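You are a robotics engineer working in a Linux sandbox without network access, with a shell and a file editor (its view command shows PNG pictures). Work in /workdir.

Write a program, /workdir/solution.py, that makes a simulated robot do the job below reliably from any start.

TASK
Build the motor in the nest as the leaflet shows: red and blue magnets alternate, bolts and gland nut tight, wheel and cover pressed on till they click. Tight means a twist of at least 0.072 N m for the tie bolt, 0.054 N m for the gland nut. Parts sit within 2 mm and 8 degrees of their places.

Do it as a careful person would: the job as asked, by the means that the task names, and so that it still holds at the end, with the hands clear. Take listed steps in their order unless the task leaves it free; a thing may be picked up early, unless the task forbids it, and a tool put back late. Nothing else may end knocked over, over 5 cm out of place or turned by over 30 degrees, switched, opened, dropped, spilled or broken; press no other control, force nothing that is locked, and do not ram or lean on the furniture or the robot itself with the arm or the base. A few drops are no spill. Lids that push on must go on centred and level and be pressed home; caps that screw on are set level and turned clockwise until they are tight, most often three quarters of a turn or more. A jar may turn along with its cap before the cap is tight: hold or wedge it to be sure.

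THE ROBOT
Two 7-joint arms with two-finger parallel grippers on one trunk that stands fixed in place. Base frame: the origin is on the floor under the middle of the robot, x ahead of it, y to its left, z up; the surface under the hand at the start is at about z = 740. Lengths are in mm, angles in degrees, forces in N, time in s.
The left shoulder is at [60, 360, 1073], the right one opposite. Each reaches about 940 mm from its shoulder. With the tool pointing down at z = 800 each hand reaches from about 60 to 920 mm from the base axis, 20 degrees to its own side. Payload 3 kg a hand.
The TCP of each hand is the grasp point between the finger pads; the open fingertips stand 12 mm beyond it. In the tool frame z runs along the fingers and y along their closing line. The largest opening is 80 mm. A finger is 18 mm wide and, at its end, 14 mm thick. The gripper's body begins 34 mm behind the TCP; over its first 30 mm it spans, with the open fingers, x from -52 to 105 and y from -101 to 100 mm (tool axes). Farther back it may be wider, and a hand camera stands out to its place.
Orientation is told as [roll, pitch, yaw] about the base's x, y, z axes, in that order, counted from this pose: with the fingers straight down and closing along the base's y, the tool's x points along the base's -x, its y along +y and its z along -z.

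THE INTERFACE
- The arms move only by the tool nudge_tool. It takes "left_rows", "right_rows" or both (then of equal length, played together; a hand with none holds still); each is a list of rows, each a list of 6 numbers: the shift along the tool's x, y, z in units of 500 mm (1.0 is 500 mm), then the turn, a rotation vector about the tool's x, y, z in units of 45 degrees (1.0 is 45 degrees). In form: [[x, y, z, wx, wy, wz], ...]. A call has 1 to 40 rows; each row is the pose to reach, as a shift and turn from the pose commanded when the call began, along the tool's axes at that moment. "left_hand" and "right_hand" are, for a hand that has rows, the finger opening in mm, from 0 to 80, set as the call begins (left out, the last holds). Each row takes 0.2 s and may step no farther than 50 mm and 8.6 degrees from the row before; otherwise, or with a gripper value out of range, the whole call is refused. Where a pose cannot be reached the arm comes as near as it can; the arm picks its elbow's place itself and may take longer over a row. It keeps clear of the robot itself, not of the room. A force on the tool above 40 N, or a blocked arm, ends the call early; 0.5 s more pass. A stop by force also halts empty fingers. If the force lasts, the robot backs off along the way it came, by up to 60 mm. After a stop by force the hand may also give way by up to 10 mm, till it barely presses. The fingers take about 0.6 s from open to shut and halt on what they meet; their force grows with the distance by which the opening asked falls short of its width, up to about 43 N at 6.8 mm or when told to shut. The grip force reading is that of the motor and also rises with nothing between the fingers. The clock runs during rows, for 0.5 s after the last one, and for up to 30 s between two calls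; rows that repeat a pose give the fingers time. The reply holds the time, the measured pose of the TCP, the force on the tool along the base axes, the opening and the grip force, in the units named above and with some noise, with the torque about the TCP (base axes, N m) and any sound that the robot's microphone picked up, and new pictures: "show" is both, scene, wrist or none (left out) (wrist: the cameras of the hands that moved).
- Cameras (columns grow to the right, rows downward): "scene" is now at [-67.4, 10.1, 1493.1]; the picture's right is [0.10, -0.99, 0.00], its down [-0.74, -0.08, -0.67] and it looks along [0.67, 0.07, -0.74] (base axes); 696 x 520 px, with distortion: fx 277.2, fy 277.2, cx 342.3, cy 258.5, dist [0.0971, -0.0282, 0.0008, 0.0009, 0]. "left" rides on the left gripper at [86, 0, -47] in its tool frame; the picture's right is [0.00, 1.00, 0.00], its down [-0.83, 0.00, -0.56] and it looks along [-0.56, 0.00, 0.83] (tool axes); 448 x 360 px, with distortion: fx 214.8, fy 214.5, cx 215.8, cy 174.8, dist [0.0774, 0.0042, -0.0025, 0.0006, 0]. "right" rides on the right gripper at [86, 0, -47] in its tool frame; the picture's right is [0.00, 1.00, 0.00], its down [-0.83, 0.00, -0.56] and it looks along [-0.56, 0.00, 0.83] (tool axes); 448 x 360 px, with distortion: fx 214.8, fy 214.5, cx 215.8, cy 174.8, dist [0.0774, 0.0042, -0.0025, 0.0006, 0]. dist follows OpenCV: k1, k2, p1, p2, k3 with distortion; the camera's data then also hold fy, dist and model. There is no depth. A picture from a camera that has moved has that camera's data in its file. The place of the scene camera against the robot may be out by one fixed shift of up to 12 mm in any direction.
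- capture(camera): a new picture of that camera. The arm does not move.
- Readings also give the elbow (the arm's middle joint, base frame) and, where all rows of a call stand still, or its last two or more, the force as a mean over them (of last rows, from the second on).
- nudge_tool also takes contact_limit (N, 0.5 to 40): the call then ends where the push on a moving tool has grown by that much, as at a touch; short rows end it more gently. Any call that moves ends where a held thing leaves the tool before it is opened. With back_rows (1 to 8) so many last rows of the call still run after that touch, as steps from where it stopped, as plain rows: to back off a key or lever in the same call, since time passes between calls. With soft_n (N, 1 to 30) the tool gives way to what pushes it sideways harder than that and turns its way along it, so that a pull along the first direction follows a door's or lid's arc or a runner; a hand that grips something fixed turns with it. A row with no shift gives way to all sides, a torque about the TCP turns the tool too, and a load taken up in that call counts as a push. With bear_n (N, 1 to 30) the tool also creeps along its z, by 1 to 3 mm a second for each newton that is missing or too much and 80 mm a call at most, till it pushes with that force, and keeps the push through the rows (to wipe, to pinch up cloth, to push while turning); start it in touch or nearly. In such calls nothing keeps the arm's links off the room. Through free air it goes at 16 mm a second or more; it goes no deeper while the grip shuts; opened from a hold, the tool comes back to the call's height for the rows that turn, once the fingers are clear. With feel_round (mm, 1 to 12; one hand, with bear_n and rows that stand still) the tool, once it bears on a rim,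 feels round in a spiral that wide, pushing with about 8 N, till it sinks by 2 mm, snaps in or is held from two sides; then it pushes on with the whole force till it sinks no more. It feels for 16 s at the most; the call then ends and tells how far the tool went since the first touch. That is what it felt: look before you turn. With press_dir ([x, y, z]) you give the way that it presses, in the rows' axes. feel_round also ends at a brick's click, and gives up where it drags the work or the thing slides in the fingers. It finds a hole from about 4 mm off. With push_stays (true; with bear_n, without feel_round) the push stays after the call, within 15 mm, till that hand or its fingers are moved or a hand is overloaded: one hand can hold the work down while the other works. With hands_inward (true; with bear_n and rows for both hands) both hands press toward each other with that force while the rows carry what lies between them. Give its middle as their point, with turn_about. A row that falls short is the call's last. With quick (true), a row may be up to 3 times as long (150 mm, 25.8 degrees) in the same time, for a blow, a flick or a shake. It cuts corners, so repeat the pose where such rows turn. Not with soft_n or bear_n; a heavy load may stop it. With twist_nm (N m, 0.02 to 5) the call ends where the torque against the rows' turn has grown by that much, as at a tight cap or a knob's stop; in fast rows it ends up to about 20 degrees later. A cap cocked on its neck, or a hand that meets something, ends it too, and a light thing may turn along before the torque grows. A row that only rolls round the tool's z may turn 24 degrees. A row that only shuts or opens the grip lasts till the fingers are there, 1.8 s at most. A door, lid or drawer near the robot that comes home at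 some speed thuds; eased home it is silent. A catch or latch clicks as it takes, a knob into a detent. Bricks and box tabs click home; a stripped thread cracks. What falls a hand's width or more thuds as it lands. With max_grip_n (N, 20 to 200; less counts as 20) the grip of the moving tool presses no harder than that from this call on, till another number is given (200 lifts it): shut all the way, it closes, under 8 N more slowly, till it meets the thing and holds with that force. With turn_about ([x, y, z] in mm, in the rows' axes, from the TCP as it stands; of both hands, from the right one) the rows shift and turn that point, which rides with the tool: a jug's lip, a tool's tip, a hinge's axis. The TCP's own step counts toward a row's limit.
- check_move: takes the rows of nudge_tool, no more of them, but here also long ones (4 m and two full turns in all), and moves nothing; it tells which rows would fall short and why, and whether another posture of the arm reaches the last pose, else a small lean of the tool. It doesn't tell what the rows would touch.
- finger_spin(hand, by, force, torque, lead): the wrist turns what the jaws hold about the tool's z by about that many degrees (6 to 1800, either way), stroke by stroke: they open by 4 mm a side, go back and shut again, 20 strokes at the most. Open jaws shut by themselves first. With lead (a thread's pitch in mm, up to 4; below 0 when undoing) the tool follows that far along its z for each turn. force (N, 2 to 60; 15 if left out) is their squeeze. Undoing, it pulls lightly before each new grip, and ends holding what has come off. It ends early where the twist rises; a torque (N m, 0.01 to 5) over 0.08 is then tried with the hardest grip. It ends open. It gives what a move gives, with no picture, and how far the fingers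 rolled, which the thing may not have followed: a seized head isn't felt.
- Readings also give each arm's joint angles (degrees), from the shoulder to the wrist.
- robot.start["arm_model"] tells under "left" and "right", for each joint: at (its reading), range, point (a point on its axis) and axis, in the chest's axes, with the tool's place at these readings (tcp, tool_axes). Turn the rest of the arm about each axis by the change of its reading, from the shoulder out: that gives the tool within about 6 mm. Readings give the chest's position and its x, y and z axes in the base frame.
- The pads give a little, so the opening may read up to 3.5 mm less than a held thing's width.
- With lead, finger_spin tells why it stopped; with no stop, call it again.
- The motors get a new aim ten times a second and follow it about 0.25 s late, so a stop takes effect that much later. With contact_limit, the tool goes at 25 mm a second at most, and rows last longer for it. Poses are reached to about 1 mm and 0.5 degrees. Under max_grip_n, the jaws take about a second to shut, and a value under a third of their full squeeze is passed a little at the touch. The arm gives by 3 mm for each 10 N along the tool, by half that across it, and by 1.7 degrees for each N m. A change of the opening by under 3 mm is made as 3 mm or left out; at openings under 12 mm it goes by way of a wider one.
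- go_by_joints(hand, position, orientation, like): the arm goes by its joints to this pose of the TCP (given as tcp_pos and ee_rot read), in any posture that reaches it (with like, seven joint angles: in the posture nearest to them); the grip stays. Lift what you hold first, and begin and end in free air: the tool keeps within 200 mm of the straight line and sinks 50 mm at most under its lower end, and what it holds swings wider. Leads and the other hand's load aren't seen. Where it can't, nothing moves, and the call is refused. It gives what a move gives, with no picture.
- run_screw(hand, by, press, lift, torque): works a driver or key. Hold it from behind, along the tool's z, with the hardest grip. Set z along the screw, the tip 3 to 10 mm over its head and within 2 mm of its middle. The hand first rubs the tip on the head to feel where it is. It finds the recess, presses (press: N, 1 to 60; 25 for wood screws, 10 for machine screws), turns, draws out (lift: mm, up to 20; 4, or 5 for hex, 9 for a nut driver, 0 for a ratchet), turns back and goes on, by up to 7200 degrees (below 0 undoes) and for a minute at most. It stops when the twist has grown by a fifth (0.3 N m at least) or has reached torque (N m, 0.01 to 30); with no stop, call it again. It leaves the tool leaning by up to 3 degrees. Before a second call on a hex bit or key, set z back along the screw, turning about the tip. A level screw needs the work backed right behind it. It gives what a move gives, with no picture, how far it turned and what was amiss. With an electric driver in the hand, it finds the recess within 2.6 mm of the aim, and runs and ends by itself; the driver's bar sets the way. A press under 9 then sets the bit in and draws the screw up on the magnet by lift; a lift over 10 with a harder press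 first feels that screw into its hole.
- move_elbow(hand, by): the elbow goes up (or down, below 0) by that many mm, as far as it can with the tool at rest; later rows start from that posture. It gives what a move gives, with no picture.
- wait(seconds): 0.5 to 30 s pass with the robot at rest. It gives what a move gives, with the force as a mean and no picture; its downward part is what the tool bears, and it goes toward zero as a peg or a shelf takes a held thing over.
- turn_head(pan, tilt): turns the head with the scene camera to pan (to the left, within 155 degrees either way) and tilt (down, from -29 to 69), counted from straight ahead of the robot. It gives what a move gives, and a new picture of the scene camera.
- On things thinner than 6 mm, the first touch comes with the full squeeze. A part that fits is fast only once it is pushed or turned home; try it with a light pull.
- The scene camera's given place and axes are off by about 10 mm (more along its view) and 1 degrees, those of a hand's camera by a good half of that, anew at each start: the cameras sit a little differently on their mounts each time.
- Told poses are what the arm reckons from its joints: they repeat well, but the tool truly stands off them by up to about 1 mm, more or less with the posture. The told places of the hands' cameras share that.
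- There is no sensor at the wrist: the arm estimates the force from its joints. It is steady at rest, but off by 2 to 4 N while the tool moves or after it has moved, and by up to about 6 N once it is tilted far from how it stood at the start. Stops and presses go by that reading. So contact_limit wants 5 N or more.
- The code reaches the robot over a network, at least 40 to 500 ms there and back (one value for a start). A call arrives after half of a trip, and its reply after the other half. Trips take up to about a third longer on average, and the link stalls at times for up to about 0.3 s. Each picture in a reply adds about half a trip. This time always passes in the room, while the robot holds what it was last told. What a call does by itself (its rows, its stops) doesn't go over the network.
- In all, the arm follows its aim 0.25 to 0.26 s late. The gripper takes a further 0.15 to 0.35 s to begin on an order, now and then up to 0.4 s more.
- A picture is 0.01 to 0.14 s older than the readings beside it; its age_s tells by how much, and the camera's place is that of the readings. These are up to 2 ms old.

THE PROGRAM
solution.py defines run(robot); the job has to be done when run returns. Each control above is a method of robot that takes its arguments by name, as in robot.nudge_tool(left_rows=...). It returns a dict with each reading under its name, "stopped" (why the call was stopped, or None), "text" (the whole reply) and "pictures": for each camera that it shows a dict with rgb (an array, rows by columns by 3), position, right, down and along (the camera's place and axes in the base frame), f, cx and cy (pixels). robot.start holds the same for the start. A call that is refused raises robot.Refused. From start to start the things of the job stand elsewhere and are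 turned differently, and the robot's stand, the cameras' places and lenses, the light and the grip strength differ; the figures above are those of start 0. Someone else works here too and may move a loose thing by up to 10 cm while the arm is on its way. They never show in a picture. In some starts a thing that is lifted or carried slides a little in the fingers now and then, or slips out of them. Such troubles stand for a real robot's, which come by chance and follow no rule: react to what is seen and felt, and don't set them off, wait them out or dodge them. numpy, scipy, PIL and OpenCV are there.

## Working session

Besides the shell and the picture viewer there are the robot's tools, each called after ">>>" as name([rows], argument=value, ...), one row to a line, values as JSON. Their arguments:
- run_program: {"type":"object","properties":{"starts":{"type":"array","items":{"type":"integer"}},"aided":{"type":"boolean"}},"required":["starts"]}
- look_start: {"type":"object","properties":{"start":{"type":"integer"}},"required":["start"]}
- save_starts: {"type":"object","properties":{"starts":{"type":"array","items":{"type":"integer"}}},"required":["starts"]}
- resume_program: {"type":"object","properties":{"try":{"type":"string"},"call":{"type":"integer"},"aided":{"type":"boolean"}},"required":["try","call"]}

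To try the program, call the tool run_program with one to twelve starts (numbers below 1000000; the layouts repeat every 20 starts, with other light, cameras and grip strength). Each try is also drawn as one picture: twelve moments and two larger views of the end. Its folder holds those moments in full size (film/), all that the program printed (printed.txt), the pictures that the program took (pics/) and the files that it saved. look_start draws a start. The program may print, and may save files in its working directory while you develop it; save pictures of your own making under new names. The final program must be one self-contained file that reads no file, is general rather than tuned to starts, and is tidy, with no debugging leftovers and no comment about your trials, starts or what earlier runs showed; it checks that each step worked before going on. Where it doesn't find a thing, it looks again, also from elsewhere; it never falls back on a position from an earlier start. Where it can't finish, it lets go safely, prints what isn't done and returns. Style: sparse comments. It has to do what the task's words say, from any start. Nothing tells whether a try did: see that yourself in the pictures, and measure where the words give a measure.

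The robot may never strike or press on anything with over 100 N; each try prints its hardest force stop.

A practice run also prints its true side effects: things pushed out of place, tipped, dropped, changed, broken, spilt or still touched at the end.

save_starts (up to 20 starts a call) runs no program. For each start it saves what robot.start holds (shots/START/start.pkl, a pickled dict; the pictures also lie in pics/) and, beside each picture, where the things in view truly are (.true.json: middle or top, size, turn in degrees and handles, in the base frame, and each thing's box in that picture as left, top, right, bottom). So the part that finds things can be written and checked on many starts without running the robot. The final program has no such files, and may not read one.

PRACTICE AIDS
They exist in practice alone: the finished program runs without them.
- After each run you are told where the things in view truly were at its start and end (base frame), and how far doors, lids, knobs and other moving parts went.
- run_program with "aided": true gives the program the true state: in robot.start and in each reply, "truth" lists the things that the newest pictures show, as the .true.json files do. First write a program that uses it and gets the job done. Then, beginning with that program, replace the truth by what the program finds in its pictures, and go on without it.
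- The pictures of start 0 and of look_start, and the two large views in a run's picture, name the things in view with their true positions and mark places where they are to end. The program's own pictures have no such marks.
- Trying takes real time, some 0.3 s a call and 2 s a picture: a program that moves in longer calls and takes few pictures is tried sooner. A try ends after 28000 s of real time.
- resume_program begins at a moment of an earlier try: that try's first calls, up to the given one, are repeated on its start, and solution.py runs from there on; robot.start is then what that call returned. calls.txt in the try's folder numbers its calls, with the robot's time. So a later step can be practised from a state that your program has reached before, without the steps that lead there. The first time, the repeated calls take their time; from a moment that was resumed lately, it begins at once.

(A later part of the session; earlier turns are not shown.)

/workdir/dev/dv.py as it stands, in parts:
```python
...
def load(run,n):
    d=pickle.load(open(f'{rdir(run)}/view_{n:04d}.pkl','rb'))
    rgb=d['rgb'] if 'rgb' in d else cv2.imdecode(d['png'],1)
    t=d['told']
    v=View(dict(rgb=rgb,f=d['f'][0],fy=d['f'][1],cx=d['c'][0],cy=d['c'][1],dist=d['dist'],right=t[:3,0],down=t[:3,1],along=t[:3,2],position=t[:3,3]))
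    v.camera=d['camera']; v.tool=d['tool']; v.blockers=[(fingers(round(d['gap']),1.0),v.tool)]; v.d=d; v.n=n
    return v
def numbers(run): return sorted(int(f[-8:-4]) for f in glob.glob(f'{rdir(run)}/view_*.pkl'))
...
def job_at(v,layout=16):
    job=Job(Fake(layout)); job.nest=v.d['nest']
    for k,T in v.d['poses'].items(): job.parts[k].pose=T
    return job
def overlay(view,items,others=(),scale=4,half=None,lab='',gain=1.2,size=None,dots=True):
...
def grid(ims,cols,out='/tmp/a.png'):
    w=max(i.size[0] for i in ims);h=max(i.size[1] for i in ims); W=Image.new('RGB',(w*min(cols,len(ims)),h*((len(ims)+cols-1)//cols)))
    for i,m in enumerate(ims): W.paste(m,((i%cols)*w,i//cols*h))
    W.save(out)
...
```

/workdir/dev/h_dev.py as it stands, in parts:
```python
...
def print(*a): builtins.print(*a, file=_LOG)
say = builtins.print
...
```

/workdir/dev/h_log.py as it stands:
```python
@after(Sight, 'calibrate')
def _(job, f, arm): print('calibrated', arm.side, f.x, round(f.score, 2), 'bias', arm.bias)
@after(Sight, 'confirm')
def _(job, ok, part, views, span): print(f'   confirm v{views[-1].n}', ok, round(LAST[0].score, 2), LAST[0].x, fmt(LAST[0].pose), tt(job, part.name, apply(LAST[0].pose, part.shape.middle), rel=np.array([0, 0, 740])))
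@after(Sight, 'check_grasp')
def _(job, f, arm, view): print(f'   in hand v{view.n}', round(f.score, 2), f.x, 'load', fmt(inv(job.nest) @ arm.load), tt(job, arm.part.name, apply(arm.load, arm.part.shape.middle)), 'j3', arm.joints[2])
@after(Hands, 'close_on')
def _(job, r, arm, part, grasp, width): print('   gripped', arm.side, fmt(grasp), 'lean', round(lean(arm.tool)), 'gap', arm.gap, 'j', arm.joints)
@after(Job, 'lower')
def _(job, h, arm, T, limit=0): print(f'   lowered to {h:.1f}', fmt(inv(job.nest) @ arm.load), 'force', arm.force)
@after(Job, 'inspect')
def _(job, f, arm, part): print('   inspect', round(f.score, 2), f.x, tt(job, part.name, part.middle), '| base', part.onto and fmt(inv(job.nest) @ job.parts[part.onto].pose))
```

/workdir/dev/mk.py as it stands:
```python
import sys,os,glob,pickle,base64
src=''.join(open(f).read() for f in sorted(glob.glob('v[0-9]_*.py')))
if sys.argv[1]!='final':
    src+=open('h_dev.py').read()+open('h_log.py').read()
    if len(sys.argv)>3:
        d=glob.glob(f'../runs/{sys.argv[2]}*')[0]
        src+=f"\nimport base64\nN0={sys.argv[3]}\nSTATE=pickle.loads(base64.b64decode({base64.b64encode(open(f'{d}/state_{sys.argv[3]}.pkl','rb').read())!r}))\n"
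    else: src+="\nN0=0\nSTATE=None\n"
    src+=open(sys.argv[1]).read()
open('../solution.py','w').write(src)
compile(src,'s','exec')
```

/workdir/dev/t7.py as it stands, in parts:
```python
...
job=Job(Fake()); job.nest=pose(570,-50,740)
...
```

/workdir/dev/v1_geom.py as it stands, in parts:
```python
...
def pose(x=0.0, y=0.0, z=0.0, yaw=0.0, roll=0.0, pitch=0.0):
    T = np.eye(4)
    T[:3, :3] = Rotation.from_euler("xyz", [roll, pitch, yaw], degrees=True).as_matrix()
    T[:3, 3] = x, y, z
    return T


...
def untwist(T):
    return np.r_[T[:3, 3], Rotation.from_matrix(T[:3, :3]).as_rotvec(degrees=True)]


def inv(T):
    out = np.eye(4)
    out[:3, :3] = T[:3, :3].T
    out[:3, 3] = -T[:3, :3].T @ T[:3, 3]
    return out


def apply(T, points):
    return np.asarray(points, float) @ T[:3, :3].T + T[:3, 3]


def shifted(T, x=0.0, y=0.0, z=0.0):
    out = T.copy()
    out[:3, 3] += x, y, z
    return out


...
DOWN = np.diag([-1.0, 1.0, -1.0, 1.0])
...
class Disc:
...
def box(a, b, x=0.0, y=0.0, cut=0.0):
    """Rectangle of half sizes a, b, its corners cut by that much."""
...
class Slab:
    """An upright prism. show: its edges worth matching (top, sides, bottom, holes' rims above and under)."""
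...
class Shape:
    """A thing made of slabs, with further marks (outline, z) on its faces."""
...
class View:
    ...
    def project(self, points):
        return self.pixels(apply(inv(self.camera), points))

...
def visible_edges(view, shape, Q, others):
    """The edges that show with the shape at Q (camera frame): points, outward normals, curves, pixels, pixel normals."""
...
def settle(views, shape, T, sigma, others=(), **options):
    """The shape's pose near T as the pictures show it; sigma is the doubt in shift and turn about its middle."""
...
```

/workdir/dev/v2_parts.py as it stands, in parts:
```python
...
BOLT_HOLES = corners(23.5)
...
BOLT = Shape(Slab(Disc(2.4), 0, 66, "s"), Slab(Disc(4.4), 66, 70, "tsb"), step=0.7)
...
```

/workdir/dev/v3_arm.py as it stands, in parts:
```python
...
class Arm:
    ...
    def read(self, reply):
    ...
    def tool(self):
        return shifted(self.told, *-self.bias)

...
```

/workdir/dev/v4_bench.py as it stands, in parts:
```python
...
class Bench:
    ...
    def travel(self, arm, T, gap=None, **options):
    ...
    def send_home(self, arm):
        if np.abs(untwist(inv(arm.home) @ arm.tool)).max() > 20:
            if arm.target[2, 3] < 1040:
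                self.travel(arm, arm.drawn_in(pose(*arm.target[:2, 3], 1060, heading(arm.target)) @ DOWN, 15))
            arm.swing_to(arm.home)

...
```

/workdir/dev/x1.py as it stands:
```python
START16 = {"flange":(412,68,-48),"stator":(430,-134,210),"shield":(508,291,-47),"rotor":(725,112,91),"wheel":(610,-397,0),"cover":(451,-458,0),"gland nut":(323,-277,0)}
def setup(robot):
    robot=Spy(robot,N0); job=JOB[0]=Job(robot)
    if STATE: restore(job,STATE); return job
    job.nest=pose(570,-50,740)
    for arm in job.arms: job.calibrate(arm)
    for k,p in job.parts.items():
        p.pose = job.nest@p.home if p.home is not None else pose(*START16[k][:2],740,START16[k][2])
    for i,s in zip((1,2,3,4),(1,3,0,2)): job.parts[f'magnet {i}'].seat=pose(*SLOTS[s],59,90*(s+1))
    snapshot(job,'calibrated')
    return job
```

>>> run_program(starts=[36,56], aided=true)

```text
start 36: the program ran to its end; ended at 678 s after 222 calls; force stops 0; side effects: none; picture: runs/016_start36/film.png
truly, at the start (base frame, mm): front flange middle [412.0, 68.0, 747.0], turned -48.0 degrees; wound stator middle [430.0, -134.0, 766.0], turned 120.0 degrees; rear shield middle [508.0, 291.0, 752.0], turned -47.0 degrees; slotted rotor middle [725.0, 112.0, 797.0], turned 91.0 degrees; sealed bearing middle [650.0, 161.0, 761.0], turned -90.0 degrees; sealed bearing middle [650.0, 219.0, 761.0], turned -90.0 degrees; balance ring middle [650.0, 277.0, 761.0], turned -90.0 degrees; preload washer middle [650.0, 335.0, 758.0], turned -90.0 degrees; red magnet middle [520.0, -166.0, 759.0], turned -90.0 degrees; blue magnet middle [520.0, -238.0, 759.0], turned -90.0 degrees; red magnet middle [520.0, -202.0, 759.0], turned -90.0 degrees; blue magnet middle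 [520.0, -274.0, 759.0], turned -90.0 degrees; hall board middle [535.0, -360.0, 761.0], turned -90.0 degrees; tie bolt middle [675.0, -141.0, 779.0], turned -90.0 degrees; tie bolt middle [675.0, -177.0, 779.0], turned -90.0 degrees; tie bolt middle [675.0, -213.0, 779.0], turned -90.0 degrees
truly, at the end (base frame, mm): front flange middle [570.0, -50.0, 784.0], turned 0.0 degrees; wound stator middle [568.0, -49.0, 814.0], turned -90.0 degrees; rear shield middle [570.0, -49.0, 849.0], turned -90.0 degrees; slotted rotor middle [570.0, -50.0, 809.0], turned 90.0 degrees; preload washer middle [570.0, -50.0, 846.0], turned -134.0 degrees; hall board middle [535.0, -360.0, 761.0], turned -90.0 degrees; tie bolt middle [593.0, -26.0, 822.0], turned -59.0 degrees; tie bolt middle [546.0, -26.0, 822.0], turned -151.0 degrees; tie bolt middle [546.0, -73.0, 822.0], turned -75.0 degrees; tie bolt middle [593.0, -73.0, 822.0], turned -75.0 degrees; encoder wheel middle [610.0, -397.0, 745.0], turned 138.0 degrees; encoder cover middle [451.0, -458.0, 756.0], turned 88.0 degrees; gland nut middle [323.0, -277.0, 748.0], turned 49.0 degrees; motor leaflet middle [901.0, -58.0, 873.0], turned -87.0 degrees; electric cross screwdriver middle [669.0, -357.0, 899.0], turned -90.0 degrees; way bar (green end pushed in: it drives in; red: o middle [664.0, -357.0, 848.0], slid to 5.0 (shut -5.0, open 5.0)
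truly, parts that move: way bar (green end pushed in: it drives in; red: o slides from -5 (shut) to 5 (open) mm: 5 at the start, 5 to 5 on the way, 5 at the end

start 56: the program ran to its end; ended at 683 s after 250 calls; force stops 0; side effects: none; picture: runs/016_start56/film.png
truly, at the start (base frame, mm): front flange middle [412.0, 68.0, 747.0], turned -48.0 degrees; wound stator middle [429.0, -134.0, 766.0], turned 120.0 degrees; rear shield middle [508.0, 291.0, 752.0], turned -47.0 degrees; slotted rotor middle [725.0, 112.0, 797.0], turned 91.0 degrees; sealed bearing middle [650.0, 161.0, 761.0], turned -90.0 degrees; sealed bearing middle [650.0, 219.0, 761.0], turned -90.0 degrees; balance ring middle [650.0, 277.0, 761.0], turned -90.0 degrees; preload washer middle [650.0, 335.0, 758.0], turned -90.0 degrees; red magnet middle [520.0, -166.0, 759.0], turned -90.0 degrees; blue magnet middle [520.0, -238.0, 759.0], turned -90.0 degrees; red magnet middle [520.0, -202.0, 759.0], turned -90.0 degrees; blue magnet middle [520.0, -274.0, 759.0], turned -90.0 degrees; hall board middle [535.0, -360.0, 761.0], turned -90.0 degrees; tie bolt middle [675.0, -141.0, 779.0], turned -90.0 degrees; tie bolt middle [675.0, -177.0, 779.0], turned -90.0 degrees; tie bolt middle [675.0, -213.0, 779.0], turned -90.0 degrees
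truly, at the end (base frame, mm): front flange middle [570.0, -50.0, 784.0], turned 0.0 degrees; wound stator middle [568.0, -50.0, 814.0], turned -90.0 degrees; rear shield middle [571.0, -51.0, 849.0], turned -90.0 degrees; slotted rotor middle [570.0, -50.0, 809.0], turned 89.0 degrees; preload washer middle [570.0, -51.0, 846.0], turned -120.0 degrees; hall board middle [535.0, -360.0, 761.0], turned -90.0 degrees; tie bolt middle [593.0, -27.0, 822.0], turned -60.0 degrees; tie bolt middle [476.0, 26.0, 743.0], turned -178.0 degrees; tie bolt middle [546.0, -74.0, 822.0], turned -79.0 degrees; tie bolt middle [593.0, -74.0, 822.0], turned -75.0 degrees; encoder wheel middle [610.0, -397.0, 745.0], turned 138.0 degrees; encoder cover middle [451.0, -458.0, 756.0], turned 88.0 degrees; gland nut middle [323.0, -277.0, 748.0], turned 49.0 degrees; motor leaflet middle [901.0, -59.0, 873.0], turned -87.0 degrees; electric cross screwdriver middle [669.0, -358.0, 899.0], turned -90.0 degrees; way bar (green end pushed in: it drives in; red: o middle [664.0, -358.0, 848.0], slid to 5.0 (shut -5.0, open 5.0)
truly, parts that move: way bar (green end pushed in: it drives in; red: o slides from -5 (shut) to 5 (open) mm: 5 at the start, 5 to 5 on the way, 5 at the end
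```

```bash
cd /workdir; grep -v "^## state" runs/016_start36/log.txt | sed 's/ \+/ /g' | cut -c1-170 | grep -v "confirm"; echo; grep -v "^## state" runs/016_start56/log.txt | sed 's/ \+/ /g' | cut -c1-170 | sed -n '/== shield/,/== bolt 3/p'
```

```text
 [8 move_elbow] left hand out of reach, approached as far as the arm can: row 1
 [12 move_elbow] left hand out of reach, approached as far as the arm can: row 1
calibrated left [-1.28 0.94 0.32 -0.04 0.43 0.06 -0.32 0.12 -0.15 -0.02] 0.87 bias [ 0.06 0.16 -0.28]
 [21 move_elbow] right hand out of reach, approached as far as the arm can: row 1
 [25 move_elbow] right hand out of reach, approached as far as the arm can: row 1
calibrated right [-0.29 -1.69 -2.57 0.23 0.1 0.21 0.18 0.39 -0.36 0.13] 0.84 bias [ 0.11 -0.22 0.65]
== flange
 gripped left (-0.4,0.0,14.1 y0.0 t179.9) lean 0 gap 59.4 j [ 49.9 26.3 -7.3 142.3 15.3 12.2 -19.6]
 in hand v35 0.66 [-0.44 0.04 0.51 0.3 0.43 0.09] load (1.0,0.1,46.8 y-0.2 t0.6) TRUE[0, 0, 54] z47..61 y0 t0 j3 -19.7
 lowered to -0.4 (0.4,0.2,38.0 y-0.1 t0.2) force [ 0.4 0.9 -2.4]
 inspect 0.69 [ 0.14 0.06 1.12 1.19 0.09 -0.09] TRUE[0, 0, 44] z37..51 y0 t0 | base None
== front bearing
 gripped left (-0.3,0.1,14.4 y-15.0 t179.9) lean 0 gap 24.3 j [ 38.7 42.1 -19.9 108.5 24.9 33.4 -12.6]
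 in hand v47 0.49 [-0.03 -0.1 -0.13 0.14 0.5 0. ] load (-0.4,-0.3,55.5 y-15.1 t0.6) TRUE[0, 0, 61] z56..66 y-105 t3 j3 -16.5
 lowered to 0.1 (0.1,0.0,49.2 y-15.1 t0.2) force [-0.2 -0.3 -0.2]
 inspect 0.82 [ 0.06 -0.01 -0.54 -0.28 -0.2 -0.01] TRUE[0, 0, 48] z44..52 y-105 t0 | base None
== rotor
 gripped left (-0.1,-0.2,93.8 y-120.0 t179.8) lean 0 gap 9.4 j [ 36. 47. -19.2 86.7 18.4 49.5 -18.1]
 in hand v58 0.8 [-0.07 -0.05 0. -0.13 -0.27 0.01] load (0.1,-0.1,55.5 y90.2 t0.5) TRUE[-1, 0, 113] z55..170 y90 t0 j3 -18.4
 lowered to 0.7 (0.0,-0.2,12.7 y89.6 t0.2) force [-0.8 0.5 -3.4]
 inspect 0.68 [-0.44 -0.26 0.56 -0.28 0.38 -0.64] TRUE[0, 0, 69] z12..127 y89 t0 | base None
== magnet 1
 gripped right (-0.0,-0.1,27.2 y90.0 t179.8) lean 0 gap 11.4 j [ -2.9 29.1 21.5 134.2 -29.8 20.9 -42.7]
 in hand v71 0.48 [ 0.01 -0.04 -0.03 0.09 0.11 -0. ] load (0.2,11.3,92.7 y-1.0 t0.4) TRUE[0, 11, 107] z92..122 y-88 t0 j3 30.4
 lowered to -0.2 (0.1,11.6,74.7 y-0.6 t0.5) force [ 0.1 -0.4 0.9]
 [75 move_elbow] right hand out of reach, approached as far as the arm can: row 1
 [77 move_elbow] right hand out of reach, approached as far as the arm can: row 1
 inspect 0.0 [0. 0. 0. 0. 0. 0.] TRUE[-1, 11, 74] z59..88 y-91 t0 | base (-0.3,-0.2,12.9 y89.7 t0.3)
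== magnet 2
 gripped right (-0.0,-0.3,26.8 y90.0 t179.9) lean 0 gap 11.4 j [ -0.6 26.7 15.9 137.3 -22.6 18.2 -52.6]
 in hand v84 0.77 [ 0.01 -0.03 0.61 0.08 0.03 -0.01] load (-0.1,-11.8,92.9 y-0.4 t0.3) TRUE[-1, -12, 108] z93..122 y-89 t0 j3 24.4
 lowered to -0.3 (0.0,-11.7,74.5 y0.0 t0.5) force [ 0.1 -1.4 1.1]
 [88 move_elbow] right hand out of reach, approached as far as the arm can: row 1
 inspect 0.0 [0. 0. 0. 0. 0. 0.] TRUE[-1, -12, 74] z59..88 y-90 t0 | base (-0.3,-0.3,12.8 y89.7 t0.2)
== magnet 3
 gripped right (-0.0,-0.5,27.1 y90.0 t180.0) lean 0 gap 11.4 j [ 8. 24.6 5.3 140. -8.8 15.7 -70.6]
 in hand v96 0.7 [ 0. 0.01 0.11 0.02 0.06 -0. ] load (12.3,-0.6,92.3 y-90.4 t0.0) TRUE[13, 0, 108] z93..123 y179 t0 j3 -1.9
 lowered to -0.0 (11.5,0.6,74.8 y-90.4 t0.5) force [-1. -1.5 2.3]
 inspect 0.0 [0. 0. 0. 0. 0. 0.] TRUE[11, 0, 74] z59..88 y179 t0 | base (-0.3,-0.1,12.9 y90.0 t0.5)
== magnet 4
 gripped right (-0.0,-0.2,26.9 y90.0 t179.9) lean 0 gap 11.4 j [ -2.1 24.2 9.9 141.3 -15.9 15.3 -70.3]
 in hand v107 0.61 [ 0.01 0.01 0.4 -0.05 -0.02 0.01] load (-11.6,0.6,92.4 y-89.8 t0.7) TRUE[-12, 1, 107] z92..122 y178 t1 j3 2.4
 lowered to 0.2 (-11.6,-0.5,75.1 y-89.8 t0.3) force [-0.5 1.2 1.9]
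 inspect 0.0 [0. 0. 0. 0. 0. 0.] TRUE[-12, 0, 74] z59..88 y-179 t0 | base (-0.1,-0.2,12.9 y90.7 t0.0)
== balance ring
 gripped left (0.0,0.0,7.1 y-0.0 t179.9) lean 0 gap 30.9 j [ 21.9 38.6 -13.1 114.6 17.1 28.7 -3.6]
 in hand v120 0.66 [-0.04 -0. -0.03 -0.27 -0.09 -0. ] load (0.9,-0.2,131.7 y-14.1 t0.4) TRUE[1, 0, 136] z132..140 y-104 t1 j3 -9.9
 lowered to -0.1 (-0.3,-0.5,95.1 y-14.5 t0.2) force [-1.1 0.1 -1.3]
 inspect 0.71 [-0.25 -0.16 -0.5 -0.76 -0.13 -0. ] TRUE[0, 0, 93] z89..97 y-104 t0 | base (-0.3,-0.7,12.9 y90.7 t0.3)
== stator
 gripped right (0.6,-0.0,50.3 y180.0 t180.0) lean 0 gap 59.5 j [ 41.9 17.2 -8.3 149.1 9.7 14.1 -5.8]
 in hand v134 0.61 [-0.7 -0.1 0.99 -0.22 0.08 -0.01] load (-0.3,-0.2,130.8 y-0.4 t0.3) TRUE[-2, 0, 158] z132..184 y-90 t0 j3 4.2
 lowered to -0.5 (-0.6,0.4,47.0 y0.0 t0.3) force [-1.3 -0.9 -3.3]
 inspect 0.81 [ 0.74 0.72 0.95 0.08 -0.04 0.06] TRUE[-2, 1, 74] z48..100 y-90 t0 | base None
== rear bearing
 gripped left (0.1,-0.0,11.3 y-15.0 t180.0) lean 0 gap 24.5 j [ 25.7 39. -11.8 112.6 15.3 29.5 -11.7]
 in hand v147 0.61 [-0.05 -0.02 -0.07 -0. -0. -0. ] load (-0.2,-0.5,130.5 y-29.5 t0.2) TRUE[-1, 0, 135] z131..139 y-120 t0 j3 -5.9
 lowered to 0.0 (-0.2,-0.7,101.1 y-29.5 t0.1) force [-0.9 -0.4 -2.1]
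 inspect 0.78 [ 0.09 0.24 -0.23 -0.85 -0.67 0.02] TRUE[0, 0, 101] z97..105 y-119 t0 | base (-0.3,-0.7,12.9 y90.7 t0.2)
== washer
 gripped left (-0.6,-0.0,7.4 y-0.0 t179.7) lean 0 gap 22.9 j [ 21.9 39. -18.3 115.3 23.7 29.6 -13.5]
 in hand v158 0.93 [ 0.05 0.01 0.28 0.26 -1.41 0. ] load (0.5,-0.6,129.8 y-44.1 t1.7) TRUE[0, 0, 132] z131..133 y-134 t2 j3 -10.2
 lowered to 0.1 (0.1,-0.4,110.2 y-44.6 t0.2) force [-0.3 -0.7 -1.7]
 inspect 0.76 [-0.15 -0.09 -0.71 -0.92 0.28 0. ] TRUE[0, 0, 106] z105..107 y-134 t0 | base (-0.3,-0.7,12.9 y90.6 t0.4)
== shield
 gripped left (-0.4,0.0,15.2 y0.0 t179.9) lean 0 gap 59.4 j [ 26.4 26.6 -12.9 142.3 24.3 13.1 -55.5]
 in hand v169 0.63 [-0.45 0.03 0.15 0.12 -0.16 0.24] load (0.4,-0.6,132.3 y-90.3 t0.6) TRUE[0, 0, 144] z132..157 y-90 t1 j3 -8.7
 lowered to -0.5 (-0.1,0.3,97.0 y-89.9 t0.1) force [ 0.4 0.9 -2.3]
 inspect 0.74 [ 0.04 0.47 -0.06 0.25 0.28 -0.02] TRUE[0, 1, 109] z97..120 y-90 t0 | base None
== bolt 1
 [175 move_elbow] left hand out of reach, approached as far as the arm can: row 1
 gripped right (0.1,0.0,70.4 y15.0 t179.8) lean 0 gap 7.8 j [ 26.2 38.4 -7.1 103.3 7.3 38.5 -0.2]
 in hand v183 0.59 [-0.03 -0.09 -0.44 -0.08 -0.28 -0. ] load (23.9,24.9,114.7 y29.8 t0.7) TRUE[24, 24, 151] z116..186 y-60 t0 j3 -2.4
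 lowered to -0.2 (23.1,24.2,52.6 y29.8 t0.3) force [-0.3 -1.1 2.8]
 inspect 0.59 [-0.01 -0.11 -0.11 0.08 0.05 -0. ] TRUE[23, 24, 82] z47..117 y-59 t0 | base (0.2,1.0,97.6 y-90.1 t0.1)
== bolt 2
 gripped right (-0.1,-0.0,69.7 y15.0 t179.8) lean 0 gap 7.8 j [ 26.8 37.4 -10.6 105.7 9.8 37.9 -4.4]
 in hand v194 0.65 [-0.01 -0.15 -0.25 0.42 0.04 0. ] load (-23.7,23.7,114.2 y-60.1 t0.6) TRUE[-24, 24, 149] z114..184 y-150 t1 j3 -17.9
 lowered to 0.0 (-23.0,24.4,53.4 y-60.1 t0.3) force [-1.3 -0.9 2.1]
 inspect 0.7 [-0.44 -0.46 -0.48 0.46 0.61 -0. ] TRUE[-24, 24, 82] z47..117 y-151 t0 | base (-0.2,1.3,97.4 y-90.5 t0.2)
== bolt 3
 gripped right (-0.3,-0.2,69.8 y30.0 t179.9) lean 1 gap 7.8 j [ 24.4 36.2 -11.4 108. 12.2 36.9 -24.3]
 in hand v205 0.61 [ 0. 0.01 0.43 0.55 -0.29 -0. ] load (-23.4,-22.9,113.7 y14.4 t0.7) TRUE[-24, -23, 149] z114..184 y-75 t1 j3 -6.8
 lowered to -0.7 (-24.1,-22.8,51.9 y14.5 t0.2) force [-1.1 1.3 2.7]
 inspect 0.57 [-0.07 -0.87 1. -1.05 -0.13 0.01] TRUE[-24, -23, 82] z47..117 y-75 t0 | base (-0.6,0.6,97.3 y-89.9 t0.5)
== bolt 4
 gripped right (0.0,-0.0,70.3 y-60.0 t179.7) lean 0 gap 7.8 j [ 35.3 38.1 -25.9 109. 25.8 38.6 54.1]
 in hand v216 0.68 [ 0.01 -0.1 0.38 0.1 0.07 -0. ] load (23.3,-22.3,113.4 y15.0 t0.6) TRUE[24, -23, 149] z114..184 y-75 t0 j3 -26.0
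 lowered to -0.1 (22.7,-22.3,51.9 y15.0 t0.6) force [-0.6 -0.2 1.4]
 [220 move_elbow] right hand out of reach, approached as far as the arm can: row 1
 inspect 0.66 [ 0.29 -0.27 0.15 -0.04 0.12 0. ] TRUE[23, -23, 82] z47..117 y-75 t0 | base (0.2,0.2,97.4 y-90.6 t0.3)

== shield
 confirm v168 True 0.79 [ 0.02 -0.03 -0.57 0.08 0.02 0.33] (507.0,290.0,739.4 y-46.7 t0.1) TRUE[508, 291, 12] z0..23 y-47 t0
 confirm v169 True 0.59 [-0.2 -0.32 -0.01 0.06 0.35 0.29] (507.7,290.7,740.0 y-46.7 t0.4) TRUE[508, 291, 12] z0..23 y-47 t0
 gripped left (0.4,-0.0,14.9 y0.0 t179.8) lean 0 gap 59.5 j [ 27.9 26.9 -14. 141.9 27. 13.9 -58. ]
 in hand v173 0.53 [-0.38 0.15 0.17 -0.2 -0.72 -0.23] load (0.2,-0.8,131.0 y-89.8 t0.7) TRUE[1, -1, 143] z131..155 y-90 t0 j3 -11.0
 lowered to 0.7 (0.2,0.5,98.2 y-89.8 t0.2) force [ 1.3 -2.1 1.9]
 inspect 0.65 [ 0.68 -0. 0.24 0.44 0.13 -0.37] TRUE[1, 0, 109] z97..120 y-90 t0 | base None
== bolt 1
 [179 move_elbow] left hand out of reach, approached as far as the arm can: row 1
 confirm v182 True 0.63 [-0.1 0.32 -0.04 0.06 -0.15 -0. ] (674.5,-139.7,744.0 y0.0 t0.2) TRUE[675, -141, 39] z4..74 y-90 t0
 confirm v183 True 0.6 [-0.01 0.16 -0.6 0.2 0.01 0. ] (674.5,-140.7,743.4 y0.0 t0.2) TRUE[675, -141, 39] z4..74 y-90 t0
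 gripped right (0.6,0.2,70.1 y15.0 t179.8) lean 0 gap 8.0 j [ 26. 38.6 -6.9 103. 7.5 38.9 -0.1]
 in hand v187 0.75 [ 0.02 -0.18 0.6 0.1 0.11 -0.01] load (24.2,23.9,113.7 y29.6 t0.6) TRUE[26, 24, 149] z114..185 y-60 t1 j3 -2.3
 [189 ] row 1 (right): touch
 lowered to 56.5 (25.6,25.1,109.1 y29.6 t0.6) force [-0.2 1.1 4.3]
 in hand v190 0.77 [ 0. -0.05 0.03 -0.13 0.3 -0. ] load (24.1,23.6,112.2 y29.6 t0.6) TRUE[26, 24, 148] z113..183 y-60 t1 j3 -2.2
 [192 ] row 1 (right): touch
 lowered to 0.6 (23.0,23.8,53.1 y29.6 t0.3) force [1.1 0.3 0.1]
 inspect 0.69 [-0.52 -0.33 -0.02 -0.66 -0.16 0. ] TRUE[24, 23, 82] z47..117 y-60 t0 | base (1.0,0.7,97.8 y-89.3 t1.0)
== bolt 2
 confirm v197 True 0.72 [ 0.45 -0.42 -0.08 0.17 -0.19 0. ] (675.1,-176.3,743.9 y0.0 t0.3) TRUE[675, -177, 39] z4..74 y-90 t0
 confirm v198 True 0.64 [ 0.51 0.19 -0.03 0.02 -0.16 0. ] (675.2,-176.8,744.0 y0.0 t0.2) TRUE[675, -177, 39] z4..74 y-90 t0
 gripped right (-0.7,-0.2,69.6 y15.0 t179.7) lean 0 gap 8.0 j [ 27.3 37.4 -11.2 105.7 11.1 38. -5.4]
 in hand v202 0.73 [ 0.01 -0.13 0.52 0.05 0.05 0. ] load (-23.1,24.5,113.9 y-59.1 t0.9) TRUE[-22, 24, 149] z114..185 y-149 t1 j3 -16.3
 [204 ] row 1 (right): touch
 [205 ] row 1 (right): touch
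 [206 ] row 1 (right): touch
 lowered to 55.8 (-22.3,25.1,109.4 y-59.1 t0.9) force [-0.5 1.2 2.4]
 in hand v207 0.68 [ 0.01 -0.14 0.28 0.96 -0.11 0.01] load (-23.5,24.1,113.4 y-59.1 t0.6) TRUE[-23, 25, 149] z114..184 y-149 t2 j3 -16.1
 [209 ] row 1 (right): touch
 [210 ] row 1 (right): touch
 [211 ] row 1 (right): touch
 lowered to 55.1 (-22.5,25.7,108.8 y-59.7 t1.2) force [1. 0.4 3.6]
 in hand v212 0.67 [ 0. 0.03 -0.04 0.02 0.12 -0. ] load (-22.9,25.2,113.5 y-59.7 t1.3) TRUE[-23, 25, 149] z114..185 y-150 t3 j3 -15.6
 [214 ] row 1 (right): touch
 [215 ] row 1 (right): touch
 [216 ] row 1 (right): touch
 lowered to 54.9 (-22.5,24.5,108.6 y-59.2 t1.2) force [0.7 0.6 3.1]
 in hand v217 0.69 [ 0. -0.04 0.02 0.99 -0.1 0. ] load (-23.4,23.4,113.3 y-59.2 t0.5) TRUE[-25, 25, 149] z114..185 y-150 t6 j3 -15.3
 [219 ] row 1 (right): touch
 [220 ] row 1 (right): touch
 [221 ] row 1 (right): touch
 lowered to 52.7 (-22.0,25.2,106.7 y-59.2 t0.9) force [1.6 1.2 0.3]
 in hand v222 0.62 [-0.01 0.11 -0.48 0.61 -0.07 -0. ] load (-22.4,24.6,115.5 y-59.2 t0.7) TRUE[-25, 27, 151] z116..187 y-149 t9 j3 -14.8
 lowered to -0.1 (-23.5,25.9,54.4 y-59.5 t1.0) force [-1.5 2.8 3.7]
 [225 ] heard: thud
 inspect 0.22 [-0.13 -0.97 0. -0.56 0.79 0.05] | base (0.8,0.1,97.9 y-88.8 t0.4)
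== bolt 3
```

```bash
cd /workdir/dev; cat > t8.py <<'E'
exec(open('dv.py').read())
ims=[]
for run,n in (('016_start56',187),('016_start56',202),('016_start56',217),('016_start36',194)):
    v=load(run,n); job=job_at(v); B=v.tool@inv(v.d['grasp'])
    ims.append(overlay(v,[(BOLT,B)],size=400,half=85,lab=str(n),dots=False))
    hole=apply(job.parts['shield'].pose,np.array([(x,y,12.3) for x,y in BOLT_HOLES])); h=hole[np.argmin(np.linalg.norm(hole-B[:3,3],axis=1))]
    H=Shape(Slab(Disc(2.55),-.1,0,'t'),step=.7)
    ims.append(overlay(v,[(H,pose(*h)),(BOLT,B)],size=400,half=22))
grid(ims[::2]+ims[1::2],4)
E
python3 t8.py
```

```text
(no output)
```

View /tmp/a.png

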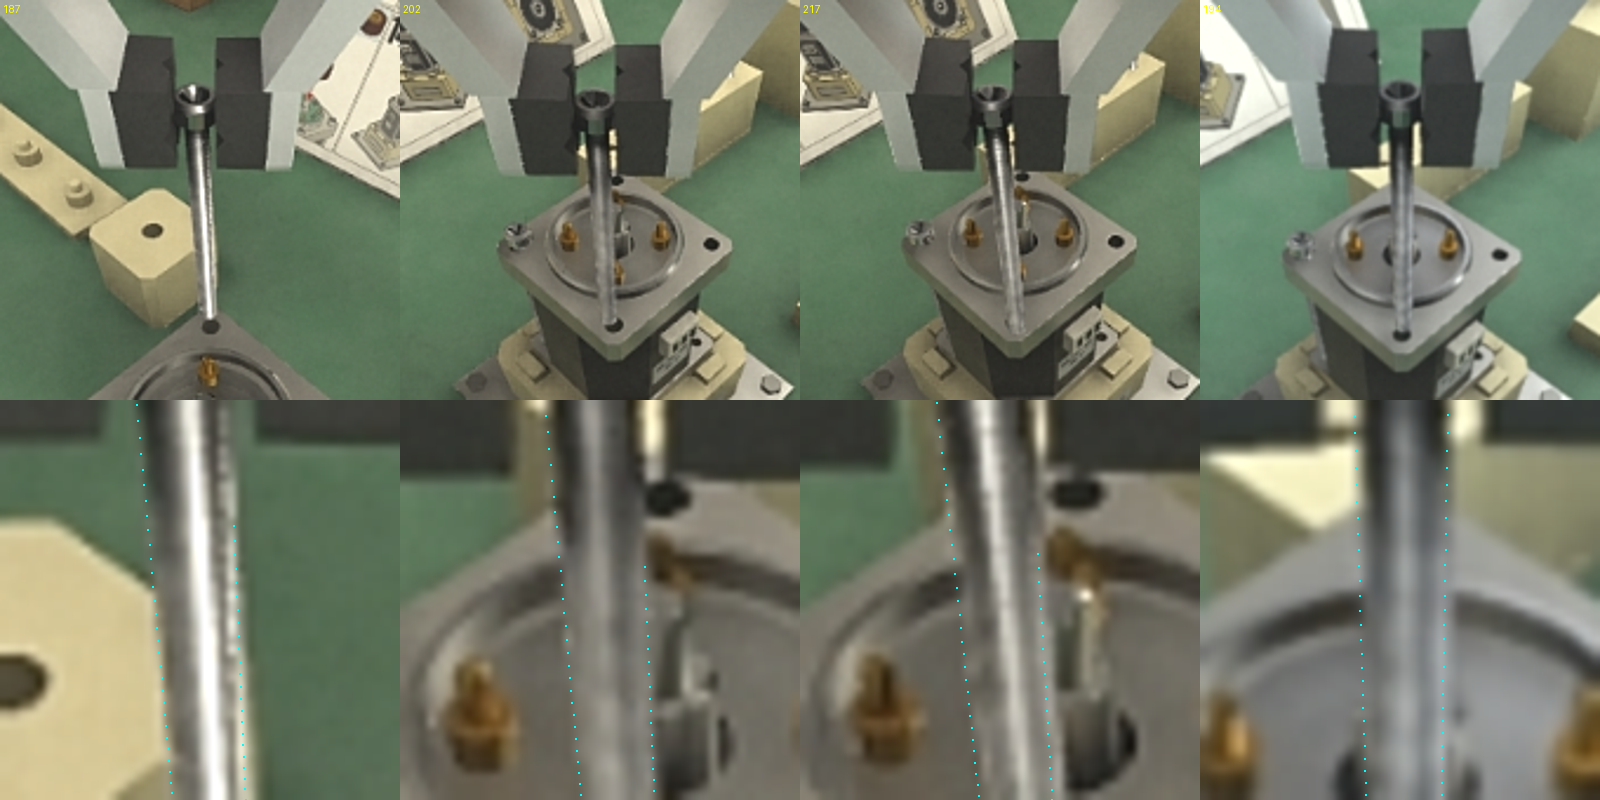

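```bash
cd /workdir/dev; grep "## state" ../runs/016_start36/log.txt | tr '\n' ';'; cat x1.py > x3.py; cat >> x3.py <<'E'
def run(robot):
  try:
    job=setup(robot); arm=job.arms[1]; job.send_home(job.arms[0])
    T=pose(590,-30,960,20)@DOWN
    def raw(steps,tag,rest=2,**k):
        out=[]
        for s in steps:
            rows=[list(np.r_[np.array(s)@(pose(yaw=20)@DOWN)[:3,:3]/500,0,0,0])]*(1+rest)
            arm.read(job.robot.nudge_tool(right_rows=[[float(x) for x in r] for r in rows],**k)); arm.aim=shifted(arm.aim,*s)
            e=untwist(arm.told@inv(arm.aim)); out.append('%.1f,%.1f,%.1f|%.1f,%.1f'%(*(arm.told[:3,3]-arm.aim[:3,3]),*e[3:5]))
        print(tag,'  '.join(out))
    job.travel(arm,T,rest=1); print('start',arm.told[:3,3]-arm.aim[:3,3])
    raw([(0,0,0)]*3,'rest')
    raw([(0,0,-2)]*6,'down2')
    raw([(0,0,-2)]*6,'down2 limit',contact_limit=8)
    raw([(0,0,12)]*2,'up12')
    raw([(0,0,-3)]*6,'down3 rest5',rest=5)
    raw([(0,0,0)]*3,'rest')
    raw([(.6,0,0)]*4+[(0,-.6,0)]*4,'side.6')
    raw([(.3,0,0)]*4+[(0,-.3,0)]*4,'side.3')
    raw([(0,0,5),(0,0,-5)]*3,'updown5')
    raw([(0,0,-1)]*8,'down1')
  except Exception as e: traceback.print_exc(file=_LOG); say('ERR',e)
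E
python3 mk.py x3.py 016_start36 173
```

```text
## state 26 t=81 calibrated;## state 41 t=124 flange;## state 52 t=156 front bearing;## state 63 t=190 rotor;## state 78 t=230 magnet 1;## state 90 t=264 magnet 2;## state 101 t=297 magnet 3;## state 112 t=331 magnet 4;## state 125 t=373 balance ring;## state 139 t=418 stator;## state 152 t=459 rear bearing;## state 163 t=494 washer;## state 174 t=528 shield;## state 188 t=570 bolt 1;## state 199 t=605 bolt 2;## state 210 t=640 bolt 3;## state 222 t=678 bolt 4;Traceback (most recent call last):
  File "/workdir/dev/mk.py", line 7, in <module>
    src+=f"\nimport base64\nN0={sys.argv[3]}\nSTATE=pickle.loads(base64.b64decode({base64.b64encode(open(f'{d}/state_{sys.argv[3]}.pkl','rb').read())!r}))\n"
                                                                                                    ~~~~^^^^^^^^^^^^^^^^^^^^^^^^^^^^^^^^^^^^^
FileNotFoundError: [Errno 2] No such file or directory: '../runs/016_start36/state_173.pkl'
```

```bash
cd /workdir/dev; python3 mk.py x3.py 016_start36 26; sed -n '24,28p' ../runs/016_start36/calls.txt
```

```text
24 76.9 s nudge_tool
25 78.4 s move_elbow
26 80.7 s nudge_tool
27 83.8 s nudge_tool
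28 88.6 s go_by_joints
```

>>> resume_program(try="016_start36", call=26)

```text
start 36: the program ran to its end; ended at 166 s after 58 calls; force stops 0; side effects: none; picture: runs/017_start36/film.png
truly, at the start (base frame, mm): front flange middle [412.0, 68.0, 747.0], turned -48.0 degrees; wound stator middle [430.0, -134.0, 766.0], turned 120.0 degrees; rear shield middle [508.0, 291.0, 752.0], turned -47.0 degrees; slotted rotor middle [725.0, 112.0, 797.0], turned 91.0 degrees; sealed bearing middle [650.0, 161.0, 761.0], turned -90.0 degrees; sealed bearing middle [650.0, 219.0, 761.0], turned -90.0 degrees; balance ring middle [650.0, 277.0, 761.0], turned -90.0 degrees; preload washer middle [650.0, 335.0, 758.0], turned -90.0 degrees; red magnet middle [520.0, -166.0, 759.0], turned -90.0 degrees; blue magnet middle [520.0, -238.0, 759.0], turned -90.0 degrees; red magnet middle [520.0, -202.0, 759.0], turned -90.0 degrees; blue magnet middle [520.0, -274.0, 759.0], turned -90.0 degrees; hall board middle [535.0, -360.0, 761.0], turned -90.0 degrees; tie bolt middle [675.0, -141.0, 779.0], turned -90.0 degrees; tie bolt middle [675.0, -177.0, 779.0], turned -90.0 degrees; tie bolt middle [675.0, -213.0, 779.0], turned -90.0 degrees
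truly, at the end (base frame, mm): front flange middle [412.0, 68.0, 747.0], turned -48.0 degrees; wound stator middle [430.0, -134.0, 766.0], turned 120.0 degrees; rear shield middle [508.0, 291.0, 752.0], turned -47.0 degrees; slotted rotor middle [725.0, 112.0, 797.0], turned 91.0 degrees; sealed bearing middle [650.0, 161.0, 761.0], turned -90.0 degrees; sealed bearing middle [650.0, 219.0, 761.0], turned -90.0 degrees; balance ring middle [650.0, 277.0, 761.0], turned -90.0 degrees; preload washer middle [650.0, 335.0, 758.0], turned -90.0 degrees; red magnet middle [520.0, -166.0, 759.0], turned -90.0 degrees; blue magnet middle [520.0, -274.0, 759.0], turned -90.0 degrees; hall board middle [535.0, -360.0, 761.0], turned -90.0 degrees; tie bolt middle [675.0, -141.0, 779.0], turned -90.0 degrees; tie bolt middle [675.0, -177.0, 779.0], turned -90.0 degrees; tie bolt middle [675.0, -213.0, 779.0], turned -90.0 degrees; encoder wheel middle [610.0, -397.0, 745.0], turned 138.0 degrees; encoder cover middle [451.0, -458.0, 756.0], turned 88.0 degrees
```

```bash
cd /workdir; cat runs/017*/log.txt
```

```text
start [ 0.49 -0.28 -0.15]
rest 0.4,-0.3,-0.1|0.1,0.1  0.4,-0.3,-0.1|0.1,0.1  0.4,-0.3,-0.1|0.1,0.1
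down2 0.2,0.0,-0.1|0.1,0.1  0.4,-0.3,-0.1|0.1,0.1  0.5,-0.3,0.0|0.1,0.1  0.6,-0.4,0.2|0.1,0.1  0.5,-0.2,-0.1|0.1,0.1  0.5,-0.1,0.1|0.1,0.1
down2 limit 0.3,-0.2,-0.1|0.1,0.1  0.5,-0.2,-0.2|0.0,0.2  0.5,0.0,-0.1|0.0,0.2  0.4,0.0,0.2|0.0,0.2  0.5,-0.2,0.0|0.1,0.1  0.9,-0.1,0.1|0.1,0.1
up12 0.4,-0.3,0.2|0.1,0.1  0.2,-0.2,0.0|0.1,0.1
down3 rest5 0.3,-0.3,0.0|0.1,0.1  0.2,0.0,0.2|0.1,0.1  0.3,0.0,-0.1|0.1,0.1  -0.0,-0.1,-0.2|0.1,0.1  0.4,-0.1,-0.3|0.1,0.1  0.5,-0.1,-0.1|0.1,0.1
rest 0.5,-0.1,-0.1|0.1,0.1  0.5,-0.1,-0.1|0.1,0.1  0.5,-0.1,-0.1|0.1,0.1
side.6 -0.1,-0.1,-0.1|0.1,0.1  0.2,-0.2,-0.3|0.0,0.2  0.2,-0.2,-0.1|0.1,0.1  0.6,-0.1,0.0|0.1,0.1  0.6,0.5,0.0|0.1,0.1  0.3,0.1,0.1|0.1,0.1  0.3,0.7,0.1|0.1,0.1  0.2,0.2,0.0|0.1,0.1
side.3 0.9,0.1,0.1|0.1,0.1  0.6,0.1,0.1|0.1,0.1  0.2,0.1,0.1|0.1,0.1  -0.1,0.1,0.1|0.1,0.1  1.0,0.3,-0.2|0.1,0.1  0.9,0.6,-0.2|0.1,0.1  0.7,-0.1,-0.1|0.1,0.1  0.7,0.2,-0.1|0.1,0.1
updown5 0.7,0.3,0.4|0.1,0.1  0.6,0.1,0.0|0.1,0.1  0.6,0.0,0.1|0.1,0.1  0.6,-0.1,-0.3|0.0,0.2  0.7,0.1,-0.2|0.1,0.1  0.6,0.2,0.2|0.0,0.2
down1 0.6,0.1,0.2|0.1,0.1  0.7,0.1,0.2|0.1,0.1  0.8,0.2,0.2|0.1,0.1  0.7,0.3,0.1|0.1,0.1  0.8,0.1,0.1|0.1,0.1  0.5,-0.1,0.1|0.1,0.1  0.6,-0.1,0.2|0.1,0.1  0.8,-0.2,0.3|0.1,0.1
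```

```bash
cd /workdir/dev; cat > t8.py <<'E'
exec(open('dv.py').read())
ims=[]
H=Shape(Slab(Disc(2.55),-.1,0,'t'),step=.5)
B2=Shape(Slab(Disc(2.4), 0, 66, "sb"), Slab(Disc(4.4), 66, 70, "tsb"), step=0.7)
def crop(v,c,half,size=200,lab='',pts=()):
    u0,v0=np.round(c-half).astype(int); sc=size/(2*half)
    im=Image.fromarray(np.clip(v.image*1.2,0,255).astype('uint8')).crop((u0,v0,u0+2*half,v0+2*half)).resize((size,size),Image.BICUBIC); d=ImageDraw.Draw(im)
    for p,col in zip(pts,[(255,0,255),(0,255,255)]):
        for u,w in (p-(u0,v0)+.5)*sc: d.rectangle([u-.4,w-.4,u+.4,w+.4],fill=col)
    im=im.rotate(180); ImageDraw.Draw(im).text((3,3),lab,fill=(255,255,0)); return im
top=[];bot=[]
for run,n in [('016_start36',n) for n in (183,194,205,216)]+[('016_start56',n) for n in (187,190,202,207)]:
    v=load(run,n); job=job_at(v); B=v.tool@inv(v.d['grasp'])
    hole=apply(job.parts['shield'].pose,np.array([(x,y,12.3) for x,y in BOLT_HOLES])); h=hole[np.argmin(np.linalg.norm(hole-B[:3,3],axis=1))]
    f=settle([v],H,pose(*h),(1.5,1.5,.01,.01,.01,.01),[(BOLT,B)],windows=(3,2,1.5,1.5),slack=.1)
    print(n,'hole believed',h-job.nest[:3,3],'seen',f.x[:2],round(f.score,2),'tip',B[:3,3]-job.nest[:3,3])
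    e=lambda s,T,o=():visible_edges(v,s,inv(v.camera)@T,o)[3]
    top.append(crop(v,v.project(h[None])[0]+(0,4),12,200,str(n),[e(H,f.pose),e(B2,B)]))
    bot.append(crop(v,v.project(apply(B,[[0,0,67]]))[0],18,200,str(n),[e(B2,B)]))
grid(top+bot,8)
E
python3 t8.py
```

```text
183 hole believed [ 23.56  23.95 109.73] seen [0.16 0.44] 0.98 tip [ 23.56  24.54 114.22]
194 hole believed [-23.24  24.58 109.92] seen [-0.13 -0.49] 0.99 tip [-23.27  24.21 113.99]
205 hole believed [-23.89 -21.97 109.82] seen [ 0.15 -0.28] 0.83 tip [-24.16 -22.7  114.21]
216 hole believed [ 23.02 -22.96 109.29] seen [ 0.32 -0.66] 0.99 tip [ 23.32 -22.18 113.73]
187 hole believed [ 24.31  23.35 110.16] seen [-0.35  0.18] 0.97 tip [ 23.85  24.22 114.45]
190 hole believed [ 24.31  23.35 110.16] seen [ 0.07 -0.1 ] 0.98 tip [ 24.43  23.79 112.13]
202 hole believed [-22.83  23.66 110.42] seen [-0.98 -0.44] 0.96 tip [-23.03  24.56 114.39]
207 hole believed [-22.83  23.66 110.42] seen [ 0.58 -0.35] 0.85 tip [-22.82  25.22 113.65]
```

View /tmp/a.png

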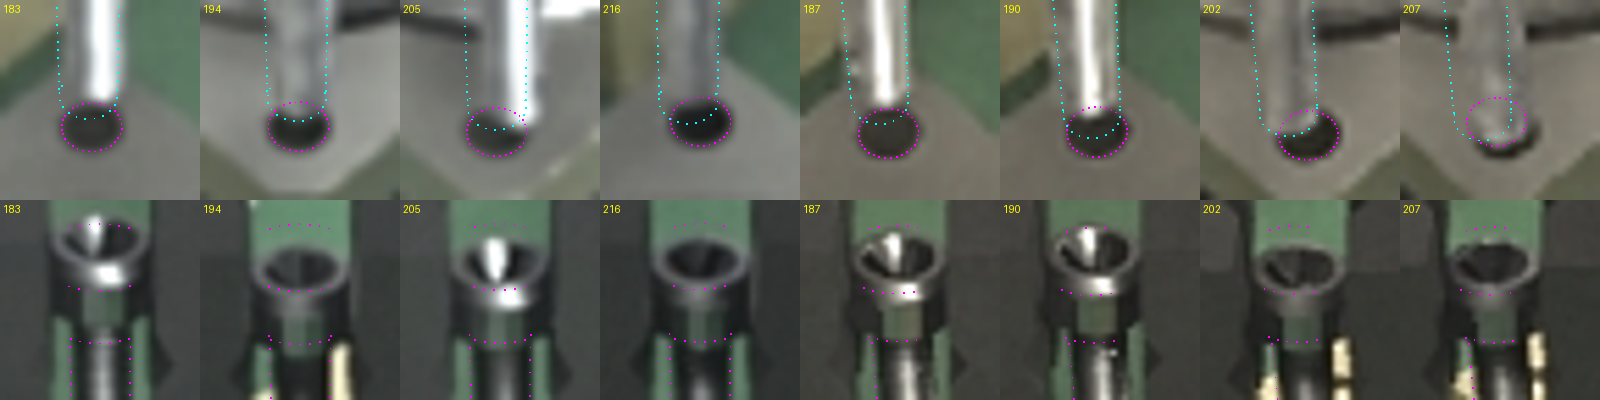

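```bash
cd /workdir/dev; cat > t8.py <<'E'
exec(open('dv.py').read())
v=load('016_start36',194); g=v.d['gap']
P=Shape(*(Slab(box(9,4.25,0,s*(g/2+4.25)),-6,12,'tsb') for s in (-1,1)),step=1)
v.blockers=[]
a=overlay(v,[(P,v.tool)],size=600,half=60,gain=1.6)
v=load('016_start36',179+0) if 0 else load('016_start36',[n for n in numbers('016_start36') if n>174][1]); g=v.d['gap']; v.blockers=[]
P=Shape(*(Slab(box(9,4.25,0,s*(g/2+4.25)),-6,12,'tsb') for s in (-1,1)),step=1)
b=overlay(v,[(P,v.tool)],size=600,half=100,gain=1.6)
grid([a,b],2)
E
python3 t8.py
```

```text
(no output)
```

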